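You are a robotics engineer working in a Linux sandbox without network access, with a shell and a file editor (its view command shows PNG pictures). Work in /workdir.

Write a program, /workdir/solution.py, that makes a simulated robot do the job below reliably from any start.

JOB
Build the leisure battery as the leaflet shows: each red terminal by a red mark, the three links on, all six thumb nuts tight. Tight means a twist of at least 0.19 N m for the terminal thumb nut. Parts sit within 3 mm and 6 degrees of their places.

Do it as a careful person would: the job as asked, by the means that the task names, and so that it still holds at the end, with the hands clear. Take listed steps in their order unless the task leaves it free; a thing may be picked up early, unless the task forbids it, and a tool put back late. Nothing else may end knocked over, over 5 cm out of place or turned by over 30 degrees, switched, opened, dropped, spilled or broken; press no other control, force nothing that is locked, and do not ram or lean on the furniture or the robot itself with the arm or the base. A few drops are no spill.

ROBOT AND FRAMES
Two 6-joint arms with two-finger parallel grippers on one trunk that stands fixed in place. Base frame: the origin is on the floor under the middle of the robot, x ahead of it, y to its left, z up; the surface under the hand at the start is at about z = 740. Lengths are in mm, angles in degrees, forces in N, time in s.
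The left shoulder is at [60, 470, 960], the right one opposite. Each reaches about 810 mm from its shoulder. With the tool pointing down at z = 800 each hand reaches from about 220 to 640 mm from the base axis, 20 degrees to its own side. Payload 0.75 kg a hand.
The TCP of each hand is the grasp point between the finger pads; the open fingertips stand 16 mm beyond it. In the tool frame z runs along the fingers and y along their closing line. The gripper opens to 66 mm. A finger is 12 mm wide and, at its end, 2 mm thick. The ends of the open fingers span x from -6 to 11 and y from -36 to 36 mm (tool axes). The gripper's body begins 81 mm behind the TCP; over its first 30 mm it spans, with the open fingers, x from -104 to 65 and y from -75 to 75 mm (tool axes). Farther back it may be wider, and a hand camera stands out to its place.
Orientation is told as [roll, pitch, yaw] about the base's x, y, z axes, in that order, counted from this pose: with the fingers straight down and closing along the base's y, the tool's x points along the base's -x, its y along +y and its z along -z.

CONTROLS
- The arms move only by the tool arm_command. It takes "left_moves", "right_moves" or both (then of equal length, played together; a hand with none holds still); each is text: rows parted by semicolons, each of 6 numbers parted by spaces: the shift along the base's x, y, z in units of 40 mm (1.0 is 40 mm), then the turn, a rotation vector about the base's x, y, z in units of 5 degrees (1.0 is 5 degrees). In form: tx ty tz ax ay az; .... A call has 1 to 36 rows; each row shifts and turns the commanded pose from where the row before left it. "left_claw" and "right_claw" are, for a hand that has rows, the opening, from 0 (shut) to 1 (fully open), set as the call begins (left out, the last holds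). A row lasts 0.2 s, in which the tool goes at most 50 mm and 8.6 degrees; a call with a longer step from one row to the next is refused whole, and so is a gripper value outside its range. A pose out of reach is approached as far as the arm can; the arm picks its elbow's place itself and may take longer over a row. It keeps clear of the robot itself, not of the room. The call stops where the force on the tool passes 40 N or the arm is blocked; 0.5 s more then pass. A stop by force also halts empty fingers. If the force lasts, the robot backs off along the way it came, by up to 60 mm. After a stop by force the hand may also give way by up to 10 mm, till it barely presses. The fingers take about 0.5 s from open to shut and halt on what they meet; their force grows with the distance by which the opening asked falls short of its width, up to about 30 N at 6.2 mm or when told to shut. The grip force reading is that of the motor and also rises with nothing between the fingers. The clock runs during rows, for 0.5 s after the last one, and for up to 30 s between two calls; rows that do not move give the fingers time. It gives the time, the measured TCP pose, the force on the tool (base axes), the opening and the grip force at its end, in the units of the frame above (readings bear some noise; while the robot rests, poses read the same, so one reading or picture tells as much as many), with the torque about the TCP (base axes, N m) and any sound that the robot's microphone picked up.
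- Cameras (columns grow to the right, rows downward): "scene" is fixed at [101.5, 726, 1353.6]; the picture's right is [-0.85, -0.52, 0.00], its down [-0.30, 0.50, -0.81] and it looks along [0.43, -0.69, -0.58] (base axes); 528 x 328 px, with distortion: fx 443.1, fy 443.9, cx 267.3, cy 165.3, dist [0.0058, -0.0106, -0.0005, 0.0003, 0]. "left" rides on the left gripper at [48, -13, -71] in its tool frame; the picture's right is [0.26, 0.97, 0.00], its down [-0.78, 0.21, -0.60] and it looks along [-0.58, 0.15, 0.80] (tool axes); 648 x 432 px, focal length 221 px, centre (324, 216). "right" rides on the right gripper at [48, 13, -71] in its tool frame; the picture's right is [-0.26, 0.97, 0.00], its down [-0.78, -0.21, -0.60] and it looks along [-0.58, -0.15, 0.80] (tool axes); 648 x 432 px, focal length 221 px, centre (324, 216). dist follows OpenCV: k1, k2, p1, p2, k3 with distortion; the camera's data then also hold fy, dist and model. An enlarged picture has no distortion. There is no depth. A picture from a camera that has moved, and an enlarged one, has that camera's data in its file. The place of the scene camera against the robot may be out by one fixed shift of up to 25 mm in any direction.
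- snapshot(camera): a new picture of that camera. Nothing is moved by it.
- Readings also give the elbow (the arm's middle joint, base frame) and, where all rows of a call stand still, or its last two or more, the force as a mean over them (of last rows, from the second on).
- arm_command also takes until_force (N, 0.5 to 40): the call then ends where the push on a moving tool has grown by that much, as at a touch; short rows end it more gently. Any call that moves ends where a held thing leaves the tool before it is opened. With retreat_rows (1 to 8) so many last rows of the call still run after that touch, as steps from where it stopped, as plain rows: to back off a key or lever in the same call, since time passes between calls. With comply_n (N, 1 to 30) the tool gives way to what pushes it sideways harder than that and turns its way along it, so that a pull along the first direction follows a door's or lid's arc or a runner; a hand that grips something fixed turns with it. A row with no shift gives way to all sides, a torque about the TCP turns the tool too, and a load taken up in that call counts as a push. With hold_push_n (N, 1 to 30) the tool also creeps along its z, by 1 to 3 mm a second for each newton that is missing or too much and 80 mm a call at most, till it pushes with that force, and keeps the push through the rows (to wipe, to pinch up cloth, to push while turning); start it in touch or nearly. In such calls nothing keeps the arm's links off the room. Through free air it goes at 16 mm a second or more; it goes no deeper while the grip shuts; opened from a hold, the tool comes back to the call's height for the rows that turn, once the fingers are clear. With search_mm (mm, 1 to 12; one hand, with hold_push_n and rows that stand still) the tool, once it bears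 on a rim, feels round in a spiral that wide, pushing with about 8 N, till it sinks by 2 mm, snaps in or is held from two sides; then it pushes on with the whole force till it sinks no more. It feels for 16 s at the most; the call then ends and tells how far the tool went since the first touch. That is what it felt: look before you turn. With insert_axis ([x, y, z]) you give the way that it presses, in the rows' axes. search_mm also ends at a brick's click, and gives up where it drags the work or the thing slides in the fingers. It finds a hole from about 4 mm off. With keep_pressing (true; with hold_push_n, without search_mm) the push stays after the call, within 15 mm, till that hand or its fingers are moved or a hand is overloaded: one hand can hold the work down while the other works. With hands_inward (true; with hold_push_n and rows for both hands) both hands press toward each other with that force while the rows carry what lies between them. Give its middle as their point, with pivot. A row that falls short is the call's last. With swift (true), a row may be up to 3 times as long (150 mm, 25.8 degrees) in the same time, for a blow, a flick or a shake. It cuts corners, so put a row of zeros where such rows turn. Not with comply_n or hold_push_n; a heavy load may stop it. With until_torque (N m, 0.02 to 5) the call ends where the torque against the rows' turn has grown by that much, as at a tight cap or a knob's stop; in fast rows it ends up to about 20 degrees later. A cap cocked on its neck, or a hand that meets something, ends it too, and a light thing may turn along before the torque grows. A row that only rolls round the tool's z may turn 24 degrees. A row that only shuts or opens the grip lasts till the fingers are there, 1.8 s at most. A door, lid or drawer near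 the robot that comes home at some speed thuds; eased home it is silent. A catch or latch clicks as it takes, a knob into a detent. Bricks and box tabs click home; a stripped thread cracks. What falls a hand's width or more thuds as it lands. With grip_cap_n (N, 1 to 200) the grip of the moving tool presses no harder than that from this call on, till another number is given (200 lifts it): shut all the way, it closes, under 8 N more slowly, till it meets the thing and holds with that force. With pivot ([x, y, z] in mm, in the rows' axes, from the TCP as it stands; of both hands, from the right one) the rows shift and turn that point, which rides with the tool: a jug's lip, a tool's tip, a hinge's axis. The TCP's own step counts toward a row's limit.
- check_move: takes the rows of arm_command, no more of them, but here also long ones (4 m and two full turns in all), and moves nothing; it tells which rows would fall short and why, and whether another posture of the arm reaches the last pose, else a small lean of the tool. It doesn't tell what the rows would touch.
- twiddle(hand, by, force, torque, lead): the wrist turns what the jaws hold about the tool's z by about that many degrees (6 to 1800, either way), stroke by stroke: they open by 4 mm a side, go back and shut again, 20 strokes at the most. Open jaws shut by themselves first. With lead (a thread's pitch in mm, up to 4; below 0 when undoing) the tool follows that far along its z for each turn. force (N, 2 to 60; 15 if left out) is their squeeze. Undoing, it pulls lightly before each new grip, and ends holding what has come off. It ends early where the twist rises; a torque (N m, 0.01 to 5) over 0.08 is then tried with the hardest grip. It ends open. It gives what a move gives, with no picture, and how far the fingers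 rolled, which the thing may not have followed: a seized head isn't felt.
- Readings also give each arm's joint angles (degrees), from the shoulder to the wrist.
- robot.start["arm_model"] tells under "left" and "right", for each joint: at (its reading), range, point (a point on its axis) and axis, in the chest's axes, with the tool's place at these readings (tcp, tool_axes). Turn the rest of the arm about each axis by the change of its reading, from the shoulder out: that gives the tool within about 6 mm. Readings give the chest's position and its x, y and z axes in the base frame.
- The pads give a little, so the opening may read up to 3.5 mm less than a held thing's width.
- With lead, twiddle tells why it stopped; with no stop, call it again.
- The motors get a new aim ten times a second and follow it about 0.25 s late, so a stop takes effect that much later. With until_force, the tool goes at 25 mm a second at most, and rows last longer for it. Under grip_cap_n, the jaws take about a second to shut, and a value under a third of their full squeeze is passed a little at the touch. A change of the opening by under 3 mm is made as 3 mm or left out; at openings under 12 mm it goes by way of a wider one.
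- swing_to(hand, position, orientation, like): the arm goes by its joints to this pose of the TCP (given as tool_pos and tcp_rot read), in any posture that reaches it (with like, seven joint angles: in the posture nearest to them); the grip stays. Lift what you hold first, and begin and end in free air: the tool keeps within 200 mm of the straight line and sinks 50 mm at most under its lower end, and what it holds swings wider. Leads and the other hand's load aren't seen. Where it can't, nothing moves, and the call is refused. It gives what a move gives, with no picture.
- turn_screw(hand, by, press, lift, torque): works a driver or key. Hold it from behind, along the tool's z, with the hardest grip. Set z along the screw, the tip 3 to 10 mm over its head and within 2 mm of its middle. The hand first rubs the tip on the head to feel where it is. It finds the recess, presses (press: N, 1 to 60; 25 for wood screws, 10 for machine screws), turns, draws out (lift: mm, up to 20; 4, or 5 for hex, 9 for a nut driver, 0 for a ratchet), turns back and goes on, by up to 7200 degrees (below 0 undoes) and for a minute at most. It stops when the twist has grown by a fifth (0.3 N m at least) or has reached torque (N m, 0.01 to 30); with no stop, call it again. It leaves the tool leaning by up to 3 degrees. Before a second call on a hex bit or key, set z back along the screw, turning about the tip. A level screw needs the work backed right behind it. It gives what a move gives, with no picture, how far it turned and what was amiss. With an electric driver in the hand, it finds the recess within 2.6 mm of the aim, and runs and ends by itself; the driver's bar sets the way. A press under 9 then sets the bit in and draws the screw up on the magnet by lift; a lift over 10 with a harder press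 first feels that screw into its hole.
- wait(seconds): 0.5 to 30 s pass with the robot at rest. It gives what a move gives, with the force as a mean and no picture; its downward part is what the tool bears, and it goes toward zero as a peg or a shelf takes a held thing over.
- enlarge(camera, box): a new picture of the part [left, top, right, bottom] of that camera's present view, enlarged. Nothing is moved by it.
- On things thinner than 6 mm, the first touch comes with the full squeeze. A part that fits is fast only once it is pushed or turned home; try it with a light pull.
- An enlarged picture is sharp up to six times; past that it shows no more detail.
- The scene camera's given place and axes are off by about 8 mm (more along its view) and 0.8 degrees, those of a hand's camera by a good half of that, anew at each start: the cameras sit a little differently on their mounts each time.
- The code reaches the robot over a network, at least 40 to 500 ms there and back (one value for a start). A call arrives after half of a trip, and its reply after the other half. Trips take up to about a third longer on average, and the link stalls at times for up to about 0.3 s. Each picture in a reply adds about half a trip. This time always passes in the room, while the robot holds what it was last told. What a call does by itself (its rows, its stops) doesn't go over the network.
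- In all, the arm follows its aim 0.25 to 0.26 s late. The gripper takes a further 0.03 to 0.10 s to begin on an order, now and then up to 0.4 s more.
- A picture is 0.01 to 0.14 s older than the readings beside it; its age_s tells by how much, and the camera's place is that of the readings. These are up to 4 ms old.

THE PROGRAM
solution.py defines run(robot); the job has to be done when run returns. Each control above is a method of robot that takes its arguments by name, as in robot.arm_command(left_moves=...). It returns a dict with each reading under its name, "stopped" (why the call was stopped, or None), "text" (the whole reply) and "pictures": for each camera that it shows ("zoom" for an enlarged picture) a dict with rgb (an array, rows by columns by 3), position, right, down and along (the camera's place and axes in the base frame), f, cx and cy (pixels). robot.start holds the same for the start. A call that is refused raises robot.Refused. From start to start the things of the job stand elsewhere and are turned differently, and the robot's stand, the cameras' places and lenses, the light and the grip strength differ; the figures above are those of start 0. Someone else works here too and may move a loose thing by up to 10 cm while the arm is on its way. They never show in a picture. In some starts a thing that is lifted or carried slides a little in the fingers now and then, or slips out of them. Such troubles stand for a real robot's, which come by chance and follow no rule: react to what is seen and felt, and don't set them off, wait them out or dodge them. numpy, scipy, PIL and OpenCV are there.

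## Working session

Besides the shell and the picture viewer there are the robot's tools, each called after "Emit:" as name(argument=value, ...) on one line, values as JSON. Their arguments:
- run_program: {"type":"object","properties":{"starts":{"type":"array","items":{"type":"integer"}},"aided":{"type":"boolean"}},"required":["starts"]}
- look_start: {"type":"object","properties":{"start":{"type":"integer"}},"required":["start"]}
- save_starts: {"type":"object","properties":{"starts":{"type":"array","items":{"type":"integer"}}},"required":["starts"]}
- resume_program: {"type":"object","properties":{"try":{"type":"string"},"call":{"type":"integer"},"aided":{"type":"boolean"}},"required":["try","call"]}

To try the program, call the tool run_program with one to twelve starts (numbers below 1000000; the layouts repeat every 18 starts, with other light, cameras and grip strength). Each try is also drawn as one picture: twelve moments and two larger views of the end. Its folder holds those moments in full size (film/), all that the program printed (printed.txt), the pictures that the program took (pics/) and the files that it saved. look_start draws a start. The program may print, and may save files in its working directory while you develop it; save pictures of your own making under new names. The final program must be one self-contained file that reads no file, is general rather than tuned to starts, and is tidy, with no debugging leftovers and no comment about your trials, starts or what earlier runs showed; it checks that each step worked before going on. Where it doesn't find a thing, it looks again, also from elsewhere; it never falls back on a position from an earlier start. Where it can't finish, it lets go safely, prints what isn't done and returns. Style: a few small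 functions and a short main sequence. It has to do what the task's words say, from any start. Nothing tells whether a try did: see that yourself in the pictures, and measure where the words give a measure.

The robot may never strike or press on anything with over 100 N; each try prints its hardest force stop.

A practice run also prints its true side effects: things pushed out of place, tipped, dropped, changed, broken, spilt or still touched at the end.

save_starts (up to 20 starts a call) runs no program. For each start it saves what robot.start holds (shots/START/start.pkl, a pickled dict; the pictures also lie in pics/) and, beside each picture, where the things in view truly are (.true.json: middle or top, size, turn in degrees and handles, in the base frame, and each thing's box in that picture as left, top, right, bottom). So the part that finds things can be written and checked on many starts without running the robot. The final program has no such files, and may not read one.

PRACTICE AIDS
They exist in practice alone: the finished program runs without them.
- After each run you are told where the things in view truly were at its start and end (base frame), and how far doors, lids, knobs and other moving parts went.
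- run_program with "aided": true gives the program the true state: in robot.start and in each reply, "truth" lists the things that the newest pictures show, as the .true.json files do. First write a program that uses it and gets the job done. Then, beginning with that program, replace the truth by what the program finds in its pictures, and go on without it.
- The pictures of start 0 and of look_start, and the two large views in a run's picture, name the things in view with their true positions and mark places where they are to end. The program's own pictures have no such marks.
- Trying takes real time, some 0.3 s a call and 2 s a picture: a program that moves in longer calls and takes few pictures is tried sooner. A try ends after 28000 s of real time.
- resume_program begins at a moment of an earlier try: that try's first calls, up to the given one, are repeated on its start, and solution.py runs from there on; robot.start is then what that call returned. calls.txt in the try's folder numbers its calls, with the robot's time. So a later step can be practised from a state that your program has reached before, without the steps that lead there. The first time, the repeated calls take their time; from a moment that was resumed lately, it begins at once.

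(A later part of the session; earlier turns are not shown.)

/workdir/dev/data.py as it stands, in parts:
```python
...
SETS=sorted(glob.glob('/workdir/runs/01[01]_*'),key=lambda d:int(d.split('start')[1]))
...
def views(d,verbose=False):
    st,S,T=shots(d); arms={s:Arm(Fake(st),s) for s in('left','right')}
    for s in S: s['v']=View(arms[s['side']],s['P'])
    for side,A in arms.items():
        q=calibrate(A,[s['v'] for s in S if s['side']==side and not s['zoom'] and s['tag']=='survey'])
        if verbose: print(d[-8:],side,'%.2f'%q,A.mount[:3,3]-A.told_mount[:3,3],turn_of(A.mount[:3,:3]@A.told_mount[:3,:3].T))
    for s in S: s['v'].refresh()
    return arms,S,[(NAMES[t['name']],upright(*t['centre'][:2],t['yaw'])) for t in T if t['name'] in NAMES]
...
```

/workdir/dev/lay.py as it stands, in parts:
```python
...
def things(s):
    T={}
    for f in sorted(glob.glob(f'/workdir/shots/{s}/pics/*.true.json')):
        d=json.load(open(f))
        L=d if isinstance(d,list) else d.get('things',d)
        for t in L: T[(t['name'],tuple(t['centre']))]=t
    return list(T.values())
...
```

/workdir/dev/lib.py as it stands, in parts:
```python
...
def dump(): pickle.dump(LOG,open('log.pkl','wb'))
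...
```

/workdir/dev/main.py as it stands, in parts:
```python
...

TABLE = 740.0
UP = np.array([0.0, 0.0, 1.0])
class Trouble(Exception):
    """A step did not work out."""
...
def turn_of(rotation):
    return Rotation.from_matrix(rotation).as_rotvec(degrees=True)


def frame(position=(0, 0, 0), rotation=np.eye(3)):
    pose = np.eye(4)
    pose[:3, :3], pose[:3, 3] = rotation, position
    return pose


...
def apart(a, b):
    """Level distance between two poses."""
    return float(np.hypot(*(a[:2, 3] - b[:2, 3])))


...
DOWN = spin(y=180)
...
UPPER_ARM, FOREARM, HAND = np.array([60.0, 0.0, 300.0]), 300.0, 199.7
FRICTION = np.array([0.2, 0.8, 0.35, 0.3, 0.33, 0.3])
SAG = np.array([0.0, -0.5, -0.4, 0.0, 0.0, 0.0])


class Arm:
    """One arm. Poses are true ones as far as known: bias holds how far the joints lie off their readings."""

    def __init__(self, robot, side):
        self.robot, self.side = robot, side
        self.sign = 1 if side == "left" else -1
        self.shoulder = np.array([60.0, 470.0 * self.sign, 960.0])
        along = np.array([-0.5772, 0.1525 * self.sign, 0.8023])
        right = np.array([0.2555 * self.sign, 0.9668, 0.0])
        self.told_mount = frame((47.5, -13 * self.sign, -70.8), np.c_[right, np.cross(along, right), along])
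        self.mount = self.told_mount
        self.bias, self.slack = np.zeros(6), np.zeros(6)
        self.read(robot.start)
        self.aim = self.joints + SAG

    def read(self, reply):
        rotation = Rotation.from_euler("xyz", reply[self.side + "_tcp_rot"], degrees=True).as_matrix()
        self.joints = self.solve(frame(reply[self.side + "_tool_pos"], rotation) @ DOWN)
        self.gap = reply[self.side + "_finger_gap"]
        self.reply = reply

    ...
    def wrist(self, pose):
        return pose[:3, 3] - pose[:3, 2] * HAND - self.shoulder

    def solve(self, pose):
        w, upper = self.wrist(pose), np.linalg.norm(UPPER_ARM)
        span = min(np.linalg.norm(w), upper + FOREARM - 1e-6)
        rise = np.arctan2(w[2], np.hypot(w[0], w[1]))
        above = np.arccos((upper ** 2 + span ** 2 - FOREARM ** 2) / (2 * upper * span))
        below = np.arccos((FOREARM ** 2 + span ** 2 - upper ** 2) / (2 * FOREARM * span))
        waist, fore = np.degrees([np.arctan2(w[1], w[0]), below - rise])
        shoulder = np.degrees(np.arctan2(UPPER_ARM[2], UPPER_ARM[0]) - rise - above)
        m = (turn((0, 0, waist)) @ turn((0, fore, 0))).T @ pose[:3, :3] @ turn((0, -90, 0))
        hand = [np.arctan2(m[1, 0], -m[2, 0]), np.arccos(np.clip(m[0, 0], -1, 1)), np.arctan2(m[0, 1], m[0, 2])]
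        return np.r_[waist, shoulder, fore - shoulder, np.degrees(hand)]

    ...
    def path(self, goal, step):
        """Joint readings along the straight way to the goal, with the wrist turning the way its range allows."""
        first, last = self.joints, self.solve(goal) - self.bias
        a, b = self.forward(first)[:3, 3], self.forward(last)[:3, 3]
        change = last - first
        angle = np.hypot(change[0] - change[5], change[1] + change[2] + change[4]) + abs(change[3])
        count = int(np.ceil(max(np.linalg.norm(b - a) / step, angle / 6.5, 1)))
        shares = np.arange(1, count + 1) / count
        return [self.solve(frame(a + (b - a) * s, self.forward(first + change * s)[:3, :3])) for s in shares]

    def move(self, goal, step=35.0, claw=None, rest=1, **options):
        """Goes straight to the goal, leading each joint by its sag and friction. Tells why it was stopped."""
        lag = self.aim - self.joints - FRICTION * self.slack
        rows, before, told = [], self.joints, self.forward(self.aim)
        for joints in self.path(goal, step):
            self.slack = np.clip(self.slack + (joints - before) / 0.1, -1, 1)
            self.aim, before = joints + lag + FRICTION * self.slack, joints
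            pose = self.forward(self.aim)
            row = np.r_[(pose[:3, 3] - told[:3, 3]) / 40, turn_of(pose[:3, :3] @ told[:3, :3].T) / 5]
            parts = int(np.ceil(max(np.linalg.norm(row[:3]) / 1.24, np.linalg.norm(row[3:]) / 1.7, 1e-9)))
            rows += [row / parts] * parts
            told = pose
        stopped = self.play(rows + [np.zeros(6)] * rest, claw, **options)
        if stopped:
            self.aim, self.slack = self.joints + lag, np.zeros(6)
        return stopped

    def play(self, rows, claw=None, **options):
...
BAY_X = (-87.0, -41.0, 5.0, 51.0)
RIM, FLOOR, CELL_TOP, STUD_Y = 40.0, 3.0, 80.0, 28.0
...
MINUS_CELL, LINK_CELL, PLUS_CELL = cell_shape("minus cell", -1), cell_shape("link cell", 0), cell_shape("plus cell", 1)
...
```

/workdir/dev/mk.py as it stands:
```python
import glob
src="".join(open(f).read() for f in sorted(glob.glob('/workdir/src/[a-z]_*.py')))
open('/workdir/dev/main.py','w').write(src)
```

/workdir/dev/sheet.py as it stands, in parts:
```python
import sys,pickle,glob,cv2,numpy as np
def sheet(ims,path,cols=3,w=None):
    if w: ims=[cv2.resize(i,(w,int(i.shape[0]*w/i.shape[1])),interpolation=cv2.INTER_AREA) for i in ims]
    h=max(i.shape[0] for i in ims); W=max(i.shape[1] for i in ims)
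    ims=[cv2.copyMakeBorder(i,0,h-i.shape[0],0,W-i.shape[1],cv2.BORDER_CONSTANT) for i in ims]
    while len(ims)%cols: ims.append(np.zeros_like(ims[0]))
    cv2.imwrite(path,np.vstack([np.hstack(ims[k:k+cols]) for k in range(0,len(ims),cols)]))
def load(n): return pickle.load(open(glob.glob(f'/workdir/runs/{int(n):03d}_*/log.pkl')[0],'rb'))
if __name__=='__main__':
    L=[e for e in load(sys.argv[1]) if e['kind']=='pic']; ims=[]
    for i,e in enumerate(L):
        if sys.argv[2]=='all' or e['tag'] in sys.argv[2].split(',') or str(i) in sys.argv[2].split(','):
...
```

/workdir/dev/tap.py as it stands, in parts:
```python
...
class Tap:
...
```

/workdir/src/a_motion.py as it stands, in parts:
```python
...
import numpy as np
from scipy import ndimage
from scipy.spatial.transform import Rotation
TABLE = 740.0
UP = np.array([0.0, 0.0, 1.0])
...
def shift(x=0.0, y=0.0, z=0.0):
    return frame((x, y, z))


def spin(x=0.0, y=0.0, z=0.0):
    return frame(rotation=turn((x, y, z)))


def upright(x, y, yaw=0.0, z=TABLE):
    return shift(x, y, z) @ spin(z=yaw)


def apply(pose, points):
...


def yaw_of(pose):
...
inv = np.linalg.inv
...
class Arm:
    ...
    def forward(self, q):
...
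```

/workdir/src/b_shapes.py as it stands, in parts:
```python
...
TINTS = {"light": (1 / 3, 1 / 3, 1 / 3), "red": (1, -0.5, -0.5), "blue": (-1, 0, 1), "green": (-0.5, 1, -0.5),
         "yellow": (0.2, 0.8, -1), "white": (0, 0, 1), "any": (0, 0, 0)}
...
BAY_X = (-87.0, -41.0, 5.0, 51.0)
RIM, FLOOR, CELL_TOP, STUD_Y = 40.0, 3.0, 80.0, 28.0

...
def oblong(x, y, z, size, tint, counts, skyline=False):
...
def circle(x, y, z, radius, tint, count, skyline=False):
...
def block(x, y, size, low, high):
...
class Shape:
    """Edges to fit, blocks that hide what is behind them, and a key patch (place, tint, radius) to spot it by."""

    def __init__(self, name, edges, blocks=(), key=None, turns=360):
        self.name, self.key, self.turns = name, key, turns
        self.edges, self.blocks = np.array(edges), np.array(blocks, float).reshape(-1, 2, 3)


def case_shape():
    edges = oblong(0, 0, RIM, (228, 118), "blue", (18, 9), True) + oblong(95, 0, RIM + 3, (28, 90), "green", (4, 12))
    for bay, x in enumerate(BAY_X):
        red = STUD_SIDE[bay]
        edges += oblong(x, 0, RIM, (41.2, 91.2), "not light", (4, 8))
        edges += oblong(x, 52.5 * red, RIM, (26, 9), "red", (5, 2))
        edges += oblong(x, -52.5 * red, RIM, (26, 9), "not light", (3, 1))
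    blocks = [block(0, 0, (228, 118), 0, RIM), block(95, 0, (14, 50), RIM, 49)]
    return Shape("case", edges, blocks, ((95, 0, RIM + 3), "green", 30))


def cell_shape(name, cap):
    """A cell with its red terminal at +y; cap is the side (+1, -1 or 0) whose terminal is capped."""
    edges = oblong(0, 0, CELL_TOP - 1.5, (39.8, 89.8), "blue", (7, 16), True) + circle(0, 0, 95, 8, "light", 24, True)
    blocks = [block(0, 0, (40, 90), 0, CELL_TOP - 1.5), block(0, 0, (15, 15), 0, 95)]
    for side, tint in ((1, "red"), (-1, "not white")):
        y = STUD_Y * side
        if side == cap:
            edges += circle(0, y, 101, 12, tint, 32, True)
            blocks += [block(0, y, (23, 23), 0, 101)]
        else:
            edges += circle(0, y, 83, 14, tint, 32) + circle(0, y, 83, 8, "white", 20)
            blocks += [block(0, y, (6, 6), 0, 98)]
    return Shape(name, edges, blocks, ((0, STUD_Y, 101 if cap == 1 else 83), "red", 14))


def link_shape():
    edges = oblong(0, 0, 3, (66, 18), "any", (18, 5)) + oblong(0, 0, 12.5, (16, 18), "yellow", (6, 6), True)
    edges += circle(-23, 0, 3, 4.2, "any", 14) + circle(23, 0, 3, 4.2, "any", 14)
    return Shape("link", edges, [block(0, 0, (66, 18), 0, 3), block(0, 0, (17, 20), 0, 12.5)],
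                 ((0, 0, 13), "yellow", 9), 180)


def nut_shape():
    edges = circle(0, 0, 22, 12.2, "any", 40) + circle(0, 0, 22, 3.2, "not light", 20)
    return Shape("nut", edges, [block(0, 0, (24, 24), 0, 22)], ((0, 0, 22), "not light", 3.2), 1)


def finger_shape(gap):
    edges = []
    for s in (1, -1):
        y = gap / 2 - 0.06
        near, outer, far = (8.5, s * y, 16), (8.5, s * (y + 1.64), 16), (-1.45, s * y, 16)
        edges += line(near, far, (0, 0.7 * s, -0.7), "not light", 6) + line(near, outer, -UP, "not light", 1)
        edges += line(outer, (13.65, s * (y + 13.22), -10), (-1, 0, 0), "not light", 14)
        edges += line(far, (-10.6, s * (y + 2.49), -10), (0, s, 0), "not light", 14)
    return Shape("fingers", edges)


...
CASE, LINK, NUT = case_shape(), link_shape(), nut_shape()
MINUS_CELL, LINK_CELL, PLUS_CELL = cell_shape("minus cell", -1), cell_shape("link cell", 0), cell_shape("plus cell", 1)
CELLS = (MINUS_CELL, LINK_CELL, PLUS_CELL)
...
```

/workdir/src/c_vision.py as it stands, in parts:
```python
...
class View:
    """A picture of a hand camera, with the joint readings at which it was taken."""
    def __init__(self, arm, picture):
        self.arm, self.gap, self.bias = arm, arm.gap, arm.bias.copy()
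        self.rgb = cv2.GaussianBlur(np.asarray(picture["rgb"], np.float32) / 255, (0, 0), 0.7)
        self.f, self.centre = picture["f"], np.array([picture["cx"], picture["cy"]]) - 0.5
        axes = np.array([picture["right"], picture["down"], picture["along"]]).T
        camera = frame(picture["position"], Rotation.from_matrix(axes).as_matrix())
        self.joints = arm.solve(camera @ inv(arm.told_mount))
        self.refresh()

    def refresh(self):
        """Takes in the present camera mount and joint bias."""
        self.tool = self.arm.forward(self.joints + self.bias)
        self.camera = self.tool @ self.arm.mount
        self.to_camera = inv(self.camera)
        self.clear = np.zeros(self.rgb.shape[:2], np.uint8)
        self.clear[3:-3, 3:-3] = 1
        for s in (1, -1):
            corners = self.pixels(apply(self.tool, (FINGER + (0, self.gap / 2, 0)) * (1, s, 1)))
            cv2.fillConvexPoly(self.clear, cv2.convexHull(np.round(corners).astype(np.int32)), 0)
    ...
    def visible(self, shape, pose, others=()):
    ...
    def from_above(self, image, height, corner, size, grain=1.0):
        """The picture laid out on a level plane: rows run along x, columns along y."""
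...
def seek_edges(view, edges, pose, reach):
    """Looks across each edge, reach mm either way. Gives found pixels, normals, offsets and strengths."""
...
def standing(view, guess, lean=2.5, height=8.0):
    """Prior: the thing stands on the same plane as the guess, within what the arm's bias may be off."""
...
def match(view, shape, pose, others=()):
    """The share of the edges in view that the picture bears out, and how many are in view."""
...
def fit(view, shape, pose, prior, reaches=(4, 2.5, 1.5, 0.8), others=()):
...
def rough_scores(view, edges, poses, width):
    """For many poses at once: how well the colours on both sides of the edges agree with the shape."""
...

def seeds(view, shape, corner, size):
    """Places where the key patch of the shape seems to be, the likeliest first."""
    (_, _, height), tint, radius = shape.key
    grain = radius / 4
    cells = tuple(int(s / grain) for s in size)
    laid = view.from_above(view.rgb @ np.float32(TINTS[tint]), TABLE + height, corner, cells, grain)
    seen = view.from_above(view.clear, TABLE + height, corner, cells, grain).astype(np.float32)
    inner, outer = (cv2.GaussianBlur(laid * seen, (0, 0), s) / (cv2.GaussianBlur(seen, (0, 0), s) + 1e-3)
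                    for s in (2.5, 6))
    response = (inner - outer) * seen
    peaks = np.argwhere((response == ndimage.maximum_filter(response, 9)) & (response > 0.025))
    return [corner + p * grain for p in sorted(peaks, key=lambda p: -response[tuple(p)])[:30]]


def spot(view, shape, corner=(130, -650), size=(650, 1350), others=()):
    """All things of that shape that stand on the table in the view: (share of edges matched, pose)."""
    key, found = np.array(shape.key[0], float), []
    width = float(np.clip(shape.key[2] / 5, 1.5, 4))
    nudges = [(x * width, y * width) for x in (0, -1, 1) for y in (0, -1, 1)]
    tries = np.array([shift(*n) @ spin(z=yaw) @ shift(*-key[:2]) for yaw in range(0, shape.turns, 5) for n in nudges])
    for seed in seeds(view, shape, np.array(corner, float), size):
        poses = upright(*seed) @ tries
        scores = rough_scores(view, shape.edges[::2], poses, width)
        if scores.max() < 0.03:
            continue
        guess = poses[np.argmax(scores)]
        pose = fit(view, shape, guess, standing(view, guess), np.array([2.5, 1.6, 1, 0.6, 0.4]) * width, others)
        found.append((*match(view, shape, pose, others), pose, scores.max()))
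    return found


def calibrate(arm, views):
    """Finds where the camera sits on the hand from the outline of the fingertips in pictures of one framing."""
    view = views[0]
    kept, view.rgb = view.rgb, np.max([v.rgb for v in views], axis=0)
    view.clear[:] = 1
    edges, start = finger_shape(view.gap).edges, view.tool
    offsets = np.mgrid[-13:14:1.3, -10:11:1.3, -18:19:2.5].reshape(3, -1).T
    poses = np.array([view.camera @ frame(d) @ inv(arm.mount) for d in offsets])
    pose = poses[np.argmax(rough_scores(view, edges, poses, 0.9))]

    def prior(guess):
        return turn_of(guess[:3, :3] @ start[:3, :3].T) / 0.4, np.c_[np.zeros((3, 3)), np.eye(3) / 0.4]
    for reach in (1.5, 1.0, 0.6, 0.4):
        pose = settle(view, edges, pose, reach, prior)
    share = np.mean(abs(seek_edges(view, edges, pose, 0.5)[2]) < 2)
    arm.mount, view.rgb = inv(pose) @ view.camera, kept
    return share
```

```bash
cd /workdir; python3 - <<'E'
s=open('src/b_shapes.py').read()
s=s.replace("RIM, FLOOR, CELL_TOP, STUD_Y = 40.0, 3.0, 80.0, 28.0","RIM, FLOOR, STUD_Y = 43.5, 3.5, 28.0")
a=s.index("def cell_shape"); b=s.index("def finger_shape")
s=s[:a]+'''def cell_shape(name, cap):
    """A cell with its red terminal at +y; cap is the side (+1, -1 or 0) whose terminal is capped."""
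    edges = oblong(0, 0, 79.5, (39.9, 90.1), "blue", (7, 16), True) + circle(0, 0, 98, 8.1, "light", 24, True)
    blocks = [block(0, 0, (40, 90), 0, 79.5), block(0, 0, (15, 15), 0, 98)]
    for side, tint in ((1, "red"), (-1, "not white")):
        y = STUD_Y * side
        edges += circle(0, y, 85, 14.1, tint, 32)
        edges += circle(0, y, 101, 11, tint, 20, True) if side == cap else circle(0, y, 86.5, 8.1, "white", 24)
        blocks += [block(0, y, (20, 20), 0, 101) if side == cap else block(0, y, (6, 6), 0, 98)]
    return Shape(name, edges, blocks, ((0, STUD_Y, 97 if cap == 1 else 85), "red", 14))


def link_shape():
    edges = oblong(0, 0, 2.3, (65.5, 17.6), "any", (18, 5)) + oblong(0, 0, 11.5, (15.8, 17.7), "yellow", (6, 6), True)
    edges += circle(-23, 0, 2.3, 4.15, "any", 14) + circle(23, 0, 2.3, 4.15, "any", 14)
    return Shape("link", edges, [block(0, 0, (66, 18), 0, 2.3), block(0, 0, (17, 19), 0, 11.5)],
                 ((0, 0, 12), "yellow", 9), 180)


def nut_shape():
    edges = circle(0, 0, 22, 12.55, "any", 40) + circle(0, 0, 22, 3.17, "not light", 20)
    return Shape("nut", edges, [block(0, 0, (24, 24), 0, 22)], ((0, 0, 22), "not light", 3.2), 1)


'''+s[b:]
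open('src/b_shapes.py','w').write(s)
s=open('src/c_vision.py').read()
s=s.replace("found.append((*match(view, shape, pose, others), pose, scores.max()))","found.append((*match(view, shape, pose, others), pose, scores.max(), resp))")
s=s.replace("for seed in seeds(","for seed, resp in seeds(").replace("return [corner + p * grain for p","return [(corner + p * grain, response[tuple(p)]) for p")
open('src/c_vision.py','w').write(s)
E
python3 dev/mk.py; cat > tmp/an4.py <<'E'
import sys; sys.path.insert(0,'/workdir/dev')
from data import *
stats={}
for d in SETS[int(sys.argv[1])::2]:
    arms,S,T=views(d)
    for i,s in enumerate(S):
        if s['tag']!='survey' or i%10>5: continue
        v=s['v']
        for sh in (CASE,*CELLS,LINK,NUT):
            for k,(q,n,pose,sc,resp) in enumerate(spot(v,sh)):
                near=min([apart(pose,p) for s2,p in T if s2 is sh])
                stats.setdefault(sh.name,[]).append((near,q,n/len(sh.edges),sc,resp,k,s['zoom']))
pickle.dump(stats,open('/workdir/tmp/st%s.pkl'%sys.argv[1],'wb'))
E
export OMP_NUM_THREADS=1 OPENBLAS_NUM_THREADS=1; python3 tmp/an4.py 0 & python3 tmp/an4.py 1; wait; python3 - <<'E'
import pickle,numpy as np
np.set_printoptions(precision=3,suppress=True,linewidth=170)
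A=[pickle.load(open(f'/workdir/tmp/st{k}.pkl','rb')) for k in(0,1)]
for k in A[0]:
    a=np.array(A[0][k]+A[1][k]); g=(a[:,0]<35)&(a[:,1]>0.75)&(a[:,2]>0.45); b=a[:,1]<0.6
    print(k,g.sum(),b.sum())
    for c,n in((3,'rough'),(4,'resp'),(5,'rank')): print('  ',n,'good',np.percentile(a[g,c],[0,2,10,50,90,100]),'bad',np.percentile(a[b,c],[10,50,80,90,98]))
    print('   false',np.sort(a[(a[:,0]>=35)&(a[:,2]>0.45),1])[-6:])
E
```

```text
case 31 74
   rough good [0.034 0.036 0.04  0.056 0.077 0.084] bad [0.031 0.044 0.059 0.066 0.07 ]
   resp good [0.03  0.034 0.037 0.046 0.056 0.063] bad [0.027 0.044 0.054 0.062 0.079]
   rank good [0. 0. 0. 0. 1. 1.] bad [0. 1. 1. 2. 4.]
   false [0.213 0.331 0.341 0.396 0.435 0.442]
minus cell 23 1428
   rough good [0.075 0.1   0.138 0.19  0.197 0.2  ] bad [0.032 0.042 0.053 0.06  0.072]
   resp good [0.042 0.046 0.068 0.086 0.11  0.134] bad [0.037 0.066 0.102 0.12  0.161]
   rank good [ 0.    0.44  1.2   6.   14.6  22.  ] bad [ 1.  7. 14. 17. 21.]
   false [0.936 0.936 0.944 0.951 0.988 1.   ]
link cell 59 1356
   rough good [0.054 0.063 0.147 0.193 0.205 0.208] bad [0.032 0.042 0.055 0.069 0.088]
   resp good [0.041 0.043 0.06  0.099 0.132 0.207] bad [0.036 0.067 0.103 0.121 0.158]
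   rank good [ 0.   0.   0.   4.  13.2 23. ] bad [ 1.  7. 13. 16. 20.]
   false [0.857 0.864 0.87  0.882 0.891 0.892]
plus cell 20 1541
   rough good [0.093 0.106 0.133 0.161 0.196 0.204] bad [0.033 0.043 0.057 0.068 0.092]
   resp good [0.079 0.127 0.206 0.266 0.324 0.331] bad [0.038 0.065 0.096 0.114 0.15 ]
   rank good [0. 0. 0. 0. 0. 1.] bad [ 1.  8. 15. 18. 24.]
   false [0.935 0.936 0.937 0.953 0.968 0.971]
link 113 2728
   rough good [0.064 0.072 0.087 0.127 0.168 0.206] bad [0.041 0.059 0.079 0.093 0.11 ]
   resp good [0.079 0.087 0.118 0.172 0.229 0.258] bad [0.031 0.066 0.095 0.114 0.152]
   rank good [ 0.   0.   0.   1.   3.8 22. ] bad [ 3. 14. 22. 25. 29.]
   false [0.652 0.675 0.747 0.75  0.757 0.793]
nut 255 2940
   rough good [0.093 0.111 0.132 0.167 0.206 0.208] bad [0.049 0.068 0.086 0.097 0.119]
   resp good [0.095 0.112 0.137 0.225 0.327 0.383] bad [0.102 0.133 0.164 0.184 0.223]
   rank good [ 0.  0.  0.  3. 15. 28.] bad [ 4. 15. 24. 27. 29.]
   false [0.983 0.983 1.    1.    1.    1.   ]
```

```bash
cd /workdir; python3 - <<'E'
s=open('src/b_shapes.py').read()
s=s.replace('"green", 30))','"green", 30, 0.025))').replace('"red", 14))','"red", 14, 0.08))').replace('"yellow", 9), 180)','"yellow", 9, 0.06), 180)').replace('"not light", 3.2), 1)','"not light", 3.2, 0.085), 1)')
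s=s.replace('''    """Edges to fit, blocks that hide what is behind them, and a key patch (place, tint, radius) to spot it by."""
''','''    """Edges to fit, blocks that fill it, and a patch to spot it by: place, tint, radius, least rough score."""
''')
s=s.replace('''np.array(blocks, float).reshape(-1, 2, 3)
''','''np.array(blocks, float).reshape(-1, 2, 3)
        self.middle = self.edges[:, :3].mean(0) * UP
''')
open('src/b_shapes.py','w').write(s)
s=open('src/c_vision.py').read()
a=s.index("def seeds"); b=s.index("def calibrate")
s=s[:a]+'''def seeds(view, shape, middle, radius):
    """Places near the middle where the key patch of the shape seems to be, the likeliest first."""
    (_, _, height), tint, size, _ = shape.key
    grain = size / 4
    corner = np.asarray(middle) - radius - 4 * size
    cells = (int(2 * (radius + 4 * size) / grain),) * 2
    laid = view.from_above(view.rgb @ np.float32(TINTS[tint]), TABLE + height, corner, cells, grain)
    seen = view.from_above(view.clear, TABLE + height, corner, cells, grain).astype(np.float32)
    inner, outer = (cv2.GaussianBlur(laid * seen, (0, 0), s) / (cv2.GaussianBlur(seen, (0, 0), s) + 1e-3)
                    for s in (2.5, 6))
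    response = (inner - outer) * seen
    peaks = np.argwhere((response == cv2.dilate(response, np.ones((9, 9)))) & (response > 0.025))
    places = [corner + p * grain for p in sorted(peaks, key=lambda p: -response[tuple(p)])]
    return [p for p in places if np.linalg.norm(p - middle) < radius][:30]


class Sighting:
    """A shape fitted in a view."""

    def __init__(self, view, shape, pose, others=()):
        self.view, self.shape, self.in_camera = view, shape, view.to_camera @ pose
        self.share, self.count = match(view, shape, pose, others)
        self.score = (self.share - 0.6) * self.count
        self.sure = self.share > 0.72 and self.count > 0.4 * len(shape.edges)

    @property
    def pose(self):
        return self.view.camera @ self.in_camera

    @property
    def footing(self):
        """Where it stands on the table, going by its bearing alone."""
        eye, top = self.view.camera[:3, 3], apply(self.pose, self.shape.middle)
        x, y, _ = eye + (top - eye) * (TABLE + self.shape.middle[2] - eye[2]) / (top[2] - eye[2])
        return upright(x, y, yaw_of(self.pose))


def spot(view, shape, middle, radius, others=(), lean=2.5):
    """The things of that shape that stand on the table near the middle, the surest first."""
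    key, _, size, least = shape.key
    width, found = float(np.clip(size / 5, 1.5, 4)), []
    nudges = np.array([(0, 0), (1, 1), (1, -1), (-1, 1), (-1, -1)]) * width * 0.8
    tries = np.array([shift(*n) @ spin(z=yaw) @ shift(-key[0], -key[1])
                      for yaw in range(0, shape.turns, 5) for n in nudges])
    for seed in seeds(view, shape, middle, radius + np.hypot(*key[:2])):
        poses = upright(*seed) @ tries
        scores = rough_scores(view, shape.edges[::3], poses, width)
        if scores.max() > least:
            guess = poses[np.argmax(scores)]
            reaches = np.array([2.5, 1.6, 1, 0.6, 0.4]) * width
            found.append(Sighting(view, shape, fit(view, shape, guess, standing(view, guess, lean), reaches, others), others))
    return sorted((s for s in found if s.sure), key=lambda s: -s.score)


'''+s[b:]
s+='''

def look(arm, points=None):
    """Takes a picture with the arm's camera, enlarged to frame the points if any are given."""
    if points is None:
        return View(arm, arm.robot.snapshot(camera=arm.side)["pictures"][arm.side])
    p = apply(inv(arm.pose @ arm.mount), points)
    pixels = np.clip(p[:, :2] / np.maximum(p[:, 2:], 1) * 221 + (324, 216), 0, (648, 432))
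    low, high = pixels.min(0), pixels.max(0)
    half = np.array([3, 2]) * int(np.clip(np.ceil(max((high - low) / (6, 4))), 27, 108))
    middle = np.clip(np.round((low + high) / 2), half, (648, 432) - half).astype(int)
    box = [int(v) for v in (*(middle - half), *(middle + half))]
    return View(arm, arm.robot.enlarge(camera=arm.side, box=box)["pictures"]["zoom"])


def family(shape):
    return LINK_CELL if shape in CELLS else shape


def group(sightings, radius):
    """Sorts sightings into those of one and the same thing, the surest first, one to a view."""
    groups = []
    for s in sorted(sightings, key=lambda s: -s.score):
        at = s.footing
        near = [g for g in groups if family(g[0][0].shape) is family(s.shape)
                and (apart(g[0][1], at) < radius or s.shape is CASE)]
        if not near:
            groups.append([(s, at)])
            continue
        nearest = min(near, key=lambda g: apart(g[0][1], at))
        if all(other.view is not s.view for other, _ in nearest):
            nearest.append((s, at))
    return [[s for s, _ in g] for g in groups]


def tune(arms, views, groups):
    """Finds the joint biases with which the things stand level on the table, and in one place from all views."""
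    def misses(biases):
        for arm, bias in zip(arms, biases.reshape(-1, 6)):
            arm.bias = bias
        for view in views:
            view.follow(view.arm.bias)
        out = [biases / np.tile([1, 1, 1.5, 2.5, 2.5, 3], len(arms))]
        for sightings in groups:
            places = np.array([s.footing[:2, 3] for s in sightings])
            out.append((places - places.mean(0)).ravel() / 2.5)
            for s in sightings:
                pose, grain = s.pose, s.in_camera[2, 3] / s.view.f
                doubt = grain * (1 if s.shape is CASE else 3 if s.shape in CELLS else 12)
                out.append(np.r_[np.degrees(pose[:2, 2]) / (0.4 * doubt), (pose[2, 3] - TABLE) / (2 * doubt)])
        return np.concatenate(out)
    misses(optimize.least_squares(misses, np.concatenate([a.bias for a in arms]), loss="cauchy", max_nfev=15).x)
'''
s=s.replace('''        self.refresh()

    def refresh(self):
        """Takes in the present camera mount and joint bias."""
        self.tool = self.arm.forward(self.joints + self.bias)
        self.camera = self.tool @ self.arm.mount
        self.to_camera = inv(self.camera)
        self.clear =''','''        self.refresh()

    def follow(self, bias):
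        self.tool = self.arm.forward(self.joints + bias)
        self.camera = self.tool @ self.arm.mount
        self.to_camera = inv(self.camera)

    def refresh(self):
        """Takes in the arm's present camera mount and joint bias, and marks what the fingers leave clear."""
        self.follow(self.arm.bias)
        self.clear =''').replace("self.arm, self.gap, self.bias = arm, arm.gap, arm.bias.copy()","self.arm, self.gap = arm, arm.gap")
open('src/c_vision.py','w').write(s)
s=open('src/a_motion.py').read()
s=s.replace("from scipy import ndimage","from scipy import ndimage, optimize")
open('src/a_motion.py','w').write(s)
E
python3 dev/mk.py; cat > tmp/an5.py <<'E'
import sys; sys.path.insert(0,'/workdir/dev')
from data import *
for d in SETS[int(sys.argv[1])::2]:
    arms,S,T=views(d); t=time.time()
    V=[s['v'] for i,s in enumerate(S) if s['tag']=='survey' and i%10 not in(6,7)]
    sg=[s for v in V for sh in (CASE,*CELLS,LINK,NUT) for s in spot(v,sh,(430,v.camera[1,3]),450)]
    t1=time.time()
    for r in(45,25,15):
        G=group(sg,r); tune(list(arms.values()),V,G)
    G=group(sg,15)
    out=[d[-8:]+' t %.0f %.0f'%(t1-t,time.time()-t1)+str([A.bias for A in arms.values()])]; hit=set(); txt=''
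    for g in G:
        at=g[0].footing; k=int(np.argmin([apart(at,W)+1e3*(family(s)!=family(g[0].shape)) for s,W in T])); e=(at-T[k][1])[:2,3]
        votes={}
        for s in g: votes[s.shape]=votes.get(s.shape,0)+s.score
        bad=np.hypot(*e)>25 or max(votes,key=votes.get) is not T[k][0]
        if not bad: hit.add(k)
        txt+=' %s%s:%d(%.0f,%.0f)'%('BAD %.2f %s '%(g[0].share,at[:2,3]) if bad else '',g[0].shape.name[:6],len(g),*e)
    print(out[0],'\n',txt,'\n missing',[(s.name,W[:2,3]) for k,(s,W) in enumerate(T) if k not in hit],len(T))
E
export OMP_NUM_THREADS=1 OPENBLAS_NUM_THREADS=1; python3 tmp/an5.py 0 > tmp/o0 & python3 tmp/an5.py 1 >tmp/o1; wait; cat tmp/o0 tmp/o1
```

```text
0_start1 t 21 1[array([ 0.84, -0.01, -0.25, -2.96, -0.72,  0.49]), array([-0.65,  0.1 , -0.56,  2.02, -0.43, -0.34])] 
  case:5(3,-1) link c:4(0,-0) link c:6(1,-1) plus c:3(1,-2) minus :4(1,-2) link:8(2,-1) link:6(1,-1) nut:8(1,-0) nut:7(1,-1) nut:7(1,-1) nut:6(1,-0) nut:4(2,-1) nut:4(1,-1) link:4(1,-1) 
 missing [] 14
1_start5 t 25 1[array([ 0.09, -0.09, -0.28,  1.08,  2.15, -3.25]), array([ 1.07, -0.06,  0.19, -2.22,  0.18, -1.96])] 
  link c:4(-7,3) link c:4(-7,2) minus :2(-8,1) plus c:1(-11,3) link:4(-4,3) nut:9(-4,2) nut:7(-4,3) nut:6(-4,2) nut:3(-3,1) nut:6(-3,3) nut:4(-4,3) link:5(-5,3) link:1(-3,4) BAD 0.73 [ 760.25 -450.59] nut:1(235,-310) 
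 missing [('case', array([500., 233.]))] 14
1_start7 t 25 2[array([ 0.53,  0.23, -0.5 , -1.19,  3.88,  1.57]), array([ 0.6 , -0.15,  0.48, -1.34,  1.16, -0.77])] 
  case:2(-7,0) link c:6(-10,0) link c:1(-8,-2) minus :2(-12,2) plus c:4(-12,2) link:6(-6,0) link:3(-8,0) link:6(-7,-1) nut:6(-8,-0) nut:8(-8,0) nut:4(-7,0) nut:7(-7,1) nut:4(-7,0) nut:3(-8,1) 
 missing [] 14
_start12 t 23 1[array([ 1.21,  0.25, -0.81, -2.56,  0.95,  4.58]), array([ 0.02,  0.08, -0.25,  1.03, -1.25,  2.01])] 
  case:2(4,3) link c:5(0,-0) link c:5(1,2) plus c:5(2,-0) minus :3(-0,2) link:6(5,2) link:5(7,3) link:3(6,3) nut:8(5,2) nut:6(6,3) nut:6(6,1) nut:7(8,3) nut:6(7,3) nut:1(8,4) 
 missing [] 14
_start15 t 19 1[array([-0.54, -0.04, -0.12,  0.56, -1.56,  0.32]), array([ 0.37,  0.11, -0.01, -1.52, -0.37, -2.36])] 
  case:6(4,-2) link c:3(3,-3) link c:3(4,-4) minus :4(5,-3) plus c:3(2,-3) link:6(2,-1) link:5(2,-1) link:6(2,-1) nut:6(2,-1) nut:6(2,-1) nut:6(2,-2) nut:7(1,-2) nut:3(0,-2) nut:4(1,-1) BAD 0.74 [ 790.54 -595.97] nut:1(201,-309) 
 missing [] 14
1_start3 t 25 1[array([-0.07, -0.07, -0.46, -0.21, -1.22, -3.86]), array([ 0.11,  0.25, -0.73, -0.14, -1.63, -1.06])] 
  case:5(5,-0) link c:4(5,-2) link c:4(5,-3) minus :2(5,-2) plus c:5(7,-2) link:5(4,-1) link:6(4,-1) link:8(5,-1) nut:7(5,-2) nut:2(5,-1) nut:4(5,-2) nut:7(5,-1) nut:1(6,-2) nut:4(4,-0) 
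 missing [] 14
0_start6 t 22 1[array([ 1.29, -0.13, -0.08, -2.93,  0.65,  0.42]), array([-0.4 ,  0.12, -0.69,  2.64, -0.06, -3.  ])] 
  case:3(0,2) link c:6(-2,1) minus :2(-3,1) plus c:3(-4,2) BAD 1.00 [224.85 -28.38] minus :2(-0,1) link:10(1,1) link:3(1,1) nut:5(2,4) nut:4(2,2) nut:6(2,2) nut:5(3,2) nut:6(2,3) nut:7(2,3) link:5(1,4) BAD 0.79 [641.53  27.47] nut:1(116,300) 
 missing [('link cell', array([225., -29.]))] 14
_start11 t 22 2[array([ 0.11,  0.01, -0.32, -1.33,  0.02,  1.44]), array([-2.14,  0.05, -0.4 ,  4.36,  2.59,  2.6 ])] 
  case:5(-1,1) link c:4(-1,-2) minus :6(-1,-1) plus c:4(-1,-2) link:6(-4,0) link:5(-4,-1) link:3(-2,1) nut:5(-7,0) nut:7(-5,0) nut:5(-5,-3) nut:6(-5,0) nut:6(-6,-0) nut:4(-6,3) 
 missing [('link cell', array([198., -75.]))] 14
_start13 t 19 1[array([-0.13,  0.22, -0.31,  0.1 , -0.34, -3.69]), array([ 0.05,  0.16, -0.41,  0.77, -1.04,  0.13])] 
  case:2(1,1) link c:3(-1,0) link c:3(0,1) minus :3(1,2) plus c:4(-2,1) link:8(1,2) link:5(1,3) link:2(0,2) nut:6(2,2) nut:6(1,2) nut:6(1,2) nut:7(0,2) nut:8(1,2) nut:5(0,2) 
 missing [] 14
```

```bash
cd /workdir; python3 - <<'E'
s=open('src/a_motion.py').read()
s=s.replace('''FRICTION = np.array([0.2, 0.8, 0.35, 0.3, 0.33, 0.3])
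SAG = np.array([0.0, -0.5, -0.4, 0.0, 0.0, 0.0])
''','''FRICTION = np.array([0.18, 0.8, 0.38, 0.22, 0.3, 0.22])
STRETCH = 598.0


def sag(q):
    """How far each joint hangs below its aim under the arm's own weight."""
    fore, hand = np.cos(np.radians([q[1] + q[2], q[1] + q[2] + q[4]]))
    return np.array([0, 0.9 * np.sin(np.radians(q[1] + 11)) + 0.5 * fore, 0.3 * fore + 0.6 * hand, 0, 0, 0])
''')
s=s.replace("self.aim = self.joints + SAG","self.aim = self.joints - sag(self.joints)")
s=s.replace("span = min(np.linalg.norm(w), upper + FOREARM - 1e-6)","span = min(np.linalg.norm(w), stretch)").replace("def solve(self, pose):","def solve(self, pose, stretch=605.9):")
s=s.replace("first, last = self.joints, self.solve(goal) - self.bias","first, last = self.joints, self.solve(goal, STRETCH) - self.bias")
s=s.replace("return [self.solve(frame(a + (b - a) * s, self.forward(first + change * s)[:3, :3])) for s in shares]","return [self.solve(frame(a + (b - a) * s, self.forward(first + change * s)[:3, :3]), 601) for s in shares]")
s=s.replace("lag = self.aim - self.joints - FRICTION * self.slack","lag = self.aim - self.joints + sag(self.joints) - FRICTION * self.slack")
s=s.replace("joints + lag + FRICTION * self.slack, joints","joints + lag - sag(joints) + FRICTION * self.slack, joints")
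s=s.replace("self.aim, self.slack = self.joints + lag, np.zeros(6)","self.aim, self.slack = self.joints + lag - sag(self.joints), np.zeros(6)")
s+='''
    def reach(self, goal, within=1.0, point=(0, 0, 0), tries=5, **options):
        """Moves to the goal and corrects until the point (tool frame) lies within so many mm of its place."""
        for _ in range(tries):
            stopped = self.move(goal, **options)
            error = inv(goal) @ self.pose
            miss = (apply(error, point) - point) * (1, 1, 0.4)
            DBG("reach", self.side, apply(error, point) - point, turn_of(error[:3, :3]), self.joints + self.bias - self.solve(goal))  #DBG
            if stopped or max(np.linalg.norm(miss), np.linalg.norm(turn_of(error[:3, :3])) * 0.8) < within:
                break
        return stopped

    def grasp(self, width, rows=3, **options):
        """Sets the fingers to that width in mm while the hand stands still."""
        self.play([np.zeros(6)] * rows, width, **options)

    def can_reach(self, pose, stretch=588.0):
        w = self.wrist(pose)
        if np.linalg.norm(w) > stretch or np.hypot(w[0], w[1]) < 170:
            return False
        q = self.solve(pose)
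        return abs(q[5] - self.bias[5]) < 169 and abs(q[3]) < 100 and 12 < q[4] < 120
'''
open('src/a_motion.py','w').write(s)
s=open('src/c_vision.py').read()
s=s.replace("(response > 0.025))","(response > least * 0.4))").replace("(_, _, height), tint, size, _ = shape.key","(_, _, height), tint, size, least = shape.key")
s=s.replace("self.sure = self.share > 0.72 and","self.sure = self.share > 0.75 and")
s+='''

def level(sighting, height=TABLE):
    """Corrects the arm's joint bias so that the thing seen stands upright at that height."""
    view, doubt = sighting.view, np.diag([0, 0.4, 0.6, 1, 1, 0])

    def miss(bias):
        view.follow(bias)
        return np.r_[sighting.pose[:2, 2] * 500, sighting.pose[2, 3] - height]
    bias = view.arm.bias
    slopes = np.array([miss(bias + row * 0.1) - miss(bias) for row in doubt]).T * 10
    view.arm.bias = bias - doubt @ np.linalg.pinv(slopes) @ miss(bias)
    view.follow(view.arm.bias)
'''
open('src/c_vision.py','w').write(s)
E
cat > src/d_bench.py <<'E'


# ---------------------------------------------------------------- what is on the table

GRID, CORNER, CELLS_ACROSS = 4.0, np.array([60.0, -720.0]), (200, 380)
WANTED = {CASE: 1, LINK_CELL: 4, LINK: 3, NUT: 6}
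LOOKOUTS = (((250, 370, 1060, 0, 3), (250, 130, 1060, 0, 3), (410, 130, 1040, 0, -8), (470, 350, 1060, 0, -8)),
            ((330, 480, 1040, 0, 0), (300, 250, 1000, 180, 0), (260, 60, 980, 0, 8), (400, 70, 990, -35, -10),
             (480, 220, 990, -30, -10), (540, 420, 1020, 0, -10)))


class Thing:
    def __init__(self, shape, pose):
        self.shape, self.pose, self.seat = shape, pose, None

    def corners(self, margin=0.0):
        low, high = self.shape.blocks[:, 0].min(0) - margin, self.shape.blocks[:, 1].max(0) + margin
        return apply(self.pose, [(x, y, z) for x in (low[0], high[0]) for y in (low[1], high[1]) for z in (low[2], high[2])])


def grid_index(points):
    index = np.round((np.asarray(points)[..., :2] - CORNER) / GRID).astype(int)
    return tuple(np.moveaxis(np.clip(index, 0, np.array(CELLS_ACROSS) - 1), -1, 0))


def fill(image, corners, value):
    cv2.fillConvexPoly(image, cv2.convexHull(np.round(corners).astype(np.int32)), value)


def wood(view):
    red, green, blue = np.moveaxis(view.rgb, -1, 0) + 1e-3
    return (red > 0.3) & (green > 0.66 * red) & (green < 1.03 * red) & (blue > 0.3 * red) & (blue < 0.84 * red)


class Bench:
    """The arms, the things of the job, and where the table is bare."""

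    def __init__(self, robot):
        self.arms = [Arm(robot, "left"), Arm(robot, "right")]
        self.things, self.bare = [], None

    def all_of(self, shape):
        return [t for t in self.things if family(t.shape) is shape]

    def park(self, arm, claw=None):
        if arm.pose[2, 3] < 1000:
            arm.move(frame(np.r_[arm.pose[:2, 3], 1020], arm.pose[:3, :3]), step=45, rest=0)
        arm.move(upright(300, 420 * arm.sign, 0, 1070) @ DOWN, step=45, claw=claw, rest=0)

    def survey(self):
        """Looks the table over with both hands, from further places if something is missing."""
        views, sightings = [], []
        for arm in self.arms:
            self.park(arm, 66)
        for number, lookouts in enumerate(LOOKOUTS):
            for arm in self.arms:
                wide, near = [], []
                for x, y, z, yaw, pitch in lookouts:
                    arm.move(upright(x, y * arm.sign, yaw * arm.sign, z) @ spin(y=pitch) @ DOWN, step=45)
                    wide.append(look(arm))
                    near.append(look(arm, apply(arm.pose @ arm.mount, [(-160, -215, 221), (160, 0, 221)])))
                self.park(arm)
                if number == 0 and calibrate(arm, wide) < 0.8:
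                    raise Trouble("the %s camera does not see its fingertips" % arm.side)
                for view in wide + near:
                    view.refresh()
                    views.append(view)
                    sightings += [s for shape in (CASE, *CELLS, LINK, NUT)
                                  for s in spot(view, shape, (420, view.camera[1, 3]), 380)]
            for radius in (45, 25, 15):
                tune(self.arms, views, group(sightings, radius))
            self.note_things(group(sightings, 15))
            if len(self.things) == sum(WANTED.values()):
                break
        self.map_table(views)

    def note_things(self, groups):
        self.things = []
        for sightings in sorted(groups, key=lambda g: -sum(s.score for s in g)):
            best = sightings[0]
            if len(self.all_of(family(best.shape))) < WANTED[family(best.shape)] and best.share > 0.8:
                self.things.append(Thing(best.shape, best.footing))

    def map_table(self, views):
        seen, bare = np.zeros((2, *CELLS_ACROSS), np.float32)
        for view in views:
            clear = view.clear.copy()
            for thing in self.things:
                fill(clear, view.pixels(thing.corners(5)), 0)
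            seen += view.from_above(clear, TABLE, CORNER, CELLS_ACROSS, GRID)
            bare += view.from_above(clear * wood(view), TABLE, CORNER, CELLS_ACROSS, GRID)
        distance, nearest = ndimage.distance_transform_edt(seen == 0, return_indices=True)
        bare = ((bare > 0.55 * seen)[tuple(nearest)] & (distance < 45 / GRID)).astype(np.uint8)
        for thing in self.things:
            fill(bare, (thing.corners(8)[:, 1::-1] - CORNER[::-1]) / GRID, 1)
        self.bare = ndimage.binary_closing(bare)

    def heights(self, without=(), margin=5.0):
        """How high things stand over the table. What is not bare table may rise as steeply as the leaflet."""
        inside = ndimage.distance_transform_edt(~self.bare) * GRID
        heights = np.where(self.bare, 0, np.minimum(20 + 1.75 * inside, 270)).astype(np.float32)
        for thing in self.things:
            if thing not in without:
                layer = np.zeros_like(heights)
                fill(layer, (thing.corners(margin)[:, 1::-1] - CORNER[::-1]) / GRID, thing.corners()[:, 2].max() - TABLE)
                heights = np.maximum(heights, layer)
        return heights
E
cat > src/e_hands.py <<'E'


# ---------------------------------------------------------------- taking and carrying

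def hand_points(gap):
    """Points on the outside of the fingers, the gripper's body and the camera, in the tool frame."""
    fingers = [(x, s * (gap / 2 + y), z) for z, xs, thick in
               ((16, (-6, 11), 3), (-10, (-11, 14), 14), (-40, (-22, 0, 21), 32), (-70, (-32, 0, 24), 45))
               for x in xs for y in (0, thick) for s in (1, -1)]
    body = [(x, y, z) for x in np.linspace(-104, 65, 10) for y in np.linspace(-75, 75, 9) for z in (-81, -115)]
    return np.array(fingers + body + [(x, y, -63) for x in (35, 62) for y in (-28, 0, 28)])


def overlap(heights, points):
    """How deep the points lie in what stands on the table (below zero: by how much they clear it)."""
    return float((heights[grid_index(points)] + TABLE - points[..., 2]).max())


def grip_pose(yaw, tilt, tips, pad=0.0, at=(0, 0)):
    """A tool pose in a thing's frame: the fingertips at that height, the pads over the given place."""
    pose = spin(z=yaw) @ spin(y=-tilt) @ DOWN
    lowest = apply(pose, [(-6, 0, 16), (9, 0, 16)])[:, 2].min()
    return frame(np.r_[at - apply(pose, (pad, 0, 11))[:2], tips - lowest], pose[:3, :3])


def travel(bench, arm, goal, load=None, claw=None):
    """Takes the hand to the goal over the top of whatever is in the way."""
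    points = hand_points(max(arm.gap, claw or 0))
    if load is not None:
        points = np.vstack([points, apply(inv(arm.pose), load.corners(0))])
    heights, start = bench.heights([load], 14), arm.pose
    way = np.array([apply(arm.forward(q + arm.bias), points) for q in arm.path(goal, 12)])
    levels = np.linspace(start[2, 3], goal[2, 3], len(way) + 1)[1:]
    top = max(level + overlap(heights, step) for level, step in zip(levels, way)) + 20
    top = min(max(top, start[2, 3], goal[2, 3]), 1060)
    for pose in (shift(z=top - start[2, 3]) @ start, shift(z=top - goal[2, 3]) @ goal):
        if apart(pose, goal) > 8 or top - goal[2, 3] > 8:
            arm.move(pose, claw=claw, rest=0)
    return arm.reach(goal, 4, tries=2, claw=claw)


def locate(bench, arm, thing, radius=25):
    """Finds the thing in a close picture and levels the arm's bias on it."""
    view = look(arm, thing.corners(12))
    others = [(t.shape, t.pose) for t in bench.things if t is not thing]
    shapes = CELLS if thing.shape in CELLS else [thing.shape]
    found = [s for shape in shapes for s in spot(view, shape, thing.pose[:2, 3], radius, others, 1.5)]
    if not found:
        return False
    best = max(found, key=lambda s: s.score)
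    DBG("locate", best.shape.name, best.share, best.count, (best.pose - thing.pose)[:3, 3], np.degrees(best.pose[:2, 2]), view=view, items=[(best.shape, best.pose)])  #DBG
    level(best)
    thing.shape, thing.pose = best.shape, best.footing
    return True
E
cat > dev/mk.py <<'E'
import glob,sys
src="".join(open(f).read() for f in sorted(glob.glob('/workdir/src/[a-z]_*.py')))
open('/workdir/dev/main.py','w').write(src.replace("TABLE = 740.0","from dbg import DBG\nTABLE = 740.0",1))
open('/workdir/dev/final.py','w').write("".join(l for l in src.splitlines(True) if not l.rstrip().endswith('#DBG')))
E
cat > dev/dbg.py <<'E'
import numpy as np, cv2, os
np.set_printoptions(precision=1, suppress=True, linewidth=200)
STATE=dict(tap=None,n=0,f=None,dir='.',pics=True)
def fmt(a): return '%.2f'%a if isinstance(a,(float,np.floating)) else str(a)
def DBG(*a,view=None,items=(),others=()):
    if STATE['tap'] is None: return
    if STATE['f'] is None: STATE['f']=open(STATE['dir']+'/dbg.txt','w'); os.makedirs(STATE['dir']+'/ov',exist_ok=True)
    n=STATE['tap'].n; s='%d '%n+' '.join(map(fmt,a)); STATE['f'].write(s+'\n'); STATE['f'].flush()
    if view is not None and STATE['pics']:
        cv2.imwrite(STATE['dir']+'/ov/%04d_%s.jpg'%(n,a[0].split()[0]),paint(view,items,others=others,text=s[:64]))
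def paint(v,items=(),k=1,others=(),mask=False,text=None):
    from main import seek_edges,apply
    im=np.clip(v.rgb[:,:,::-1]*255,0,255).astype(np.uint8)
    if mask: im[v.clear==0]=im[v.clear==0]//2+np.array([60,0,60],np.uint8)
    im=cv2.resize(im,None,fx=k,fy=k,interpolation=cv2.INTER_CUBIC)
    for shape,pose,*lab in items:
        e=shape.edges[v.visible(shape,pose,list(others)+[(i[0],i[1]) for i in items if i[1] is not pose])]
        if not len(e): continue
        _,_,off,st=seek_edges(v,e,pose,1.0); U=v.pixels(apply(pose,e[:,:3]))
        for u,o,s in zip(U,off,st):
            cv2.circle(im,tuple(np.round(((u+0.5)*k-0.5)*4).astype(int).tolist()),6,(0,255,0) if abs(o)<1.8 and s>0.03 else (255,0,255),-1,cv2.LINE_AA,2)
        if lab: cv2.putText(im,lab[0],tuple((U.mean(0)*k+10).astype(int).tolist()),0,0.5,(255,0,0),1)
    if text: cv2.putText(im,text,(4,18),0,0.55,(0,0,0),3); cv2.putText(im,text,(4,18),0,0.55,(0,255,255),1)
    return im
E
cat > dev/ov.py <<'E'
"""ov.py RUN[_start] from to [cols] [width] [pattern]"""
import sys,glob,cv2,os
from sheet import sheet
a=sys.argv; r=a[1].split('_'); d=glob.glob('/workdir/runs/%03d_start%s'%(int(r[0]),r[1] if len(r)>1 else '*'))[0] if a[1]!='re' else '/workdir/tmp/re'
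F=[f for f in sorted(glob.glob(d+'/ov/*.jpg')) if int(a[2])<=int(os.path.basename(f)[:4])<=int(a[3]) and (len(a)<7 or any(p in f for p in a[6].split(',')))]
sheet([cv2.imread(f) for f in F[:20]],'/workdir/tmp/s.png',int(a[4]) if len(a)>4 else 3,int(a[5]) if len(a)>5 else None); print(len(F))
E
python3 - <<'E'
s=open('/workdir/src/a_motion.py').read()
s=s.replace('''    def __init__(self, robot, side):
        self.robot, self.side = robot, side''','''    def __init__(self, robot, side):
        self.robot, self.side = robot, side''')
open('/workdir/src/a_motion.py','w').write(s)
E
python3 dev/mk.py
cat > solution.py <<'E'
import sys,pickle; sys.path[:0]=['/workdir/dev']
from main import *
import dbg
from tap import Tap
def run(robot):
    robot=dbg.STATE['tap']=Tap(robot); B=Bench(robot); B.survey(); L,R=B.arms
    for t in B.things: DBG(t.shape.name,t.pose[:2,3],yaw_of(t.pose))
    cv2.imwrite('heights.png',cv2.resize(B.heights()[::-1,::-1].clip(0,255).astype(np.uint8),None,fx=3,fy=3))
    cell=[t for t in B.things if t.shape is MINUS_CELL][0]; case=B.all_of(CASE)[0]
    seat=shift(BAY_X[0],0,FLOOR)
    grip=min((grip_pose(y,0,83,2) for y in(90,-90)),key=lambda g:max(abs(L.solve(cell.pose@g)[5]),abs(L.solve(case.pose@seat@g)[5])))
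    travel(B,L,cell.pose@grip@shift(z=-45),claw=66); print(locate(B,L,cell))
    L.reach(cell.pose@grip@shift(z=-22),1.5,claw=34); print(locate(B,L,cell))
    L.reach(cell.pose@grip,1.0,step=10)
    L.grasp(0); DBG('gap',L.gap); rel=inv(L.pose)@cell.pose
    L.reach(shift(z=30)@L.pose,3,step=12,tries=2); cell.pose=L.pose@rel
    travel(B,L,case.pose@shift(BAY_X[0],0,RIM+15)@inv(rel),cell)
    for k in range(4):
        v=look(L,None if k==0 else np.vstack([apply(L.pose@rel,MINUS_CELL.edges[:,:3]),case.corners()[1::2]]))
        g=v.tool@rel; p=fit(v,cell.shape,g,standing(v,g,5,5)); s=Sighting(v,cell.shape,p); rel=inv(v.tool)@p
        o=[(cell.shape,p)]; c=fit(v,CASE,case.pose,standing(v,case.pose),(10,7,4,2.5,1.5,0.8),o); sc=Sighting(v,CASE,c,o)
        e=inv(c@seat)@p
        DBG('hover',s.share,s.count,sc.share,sc.count,'err',e[:3,3],turn_of(e[:3,:3]),'rel',(grip@rel)[:3,3],turn_of((grip@rel)[:3,:3]),view=v,items=[(cell.shape,p),(CASE,c)])
        level(sc); case.pose=sc.footing
        L.reach(case.pose@shift(BAY_X[0],0,RIM+6)@inv(rel),0.7,rel[:3,3],step=10)
    for a in B.arms: a.robot=None; a.reply=None
    pickle.dump(([dict(a.__dict__) for a in B.arms],[(t.shape.name,t.pose) for t in B.things],B.bare,rel),open('/workdir/tmp/state.pkl','wb')); print(robot.n)
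E
```

```text
(no output)
```

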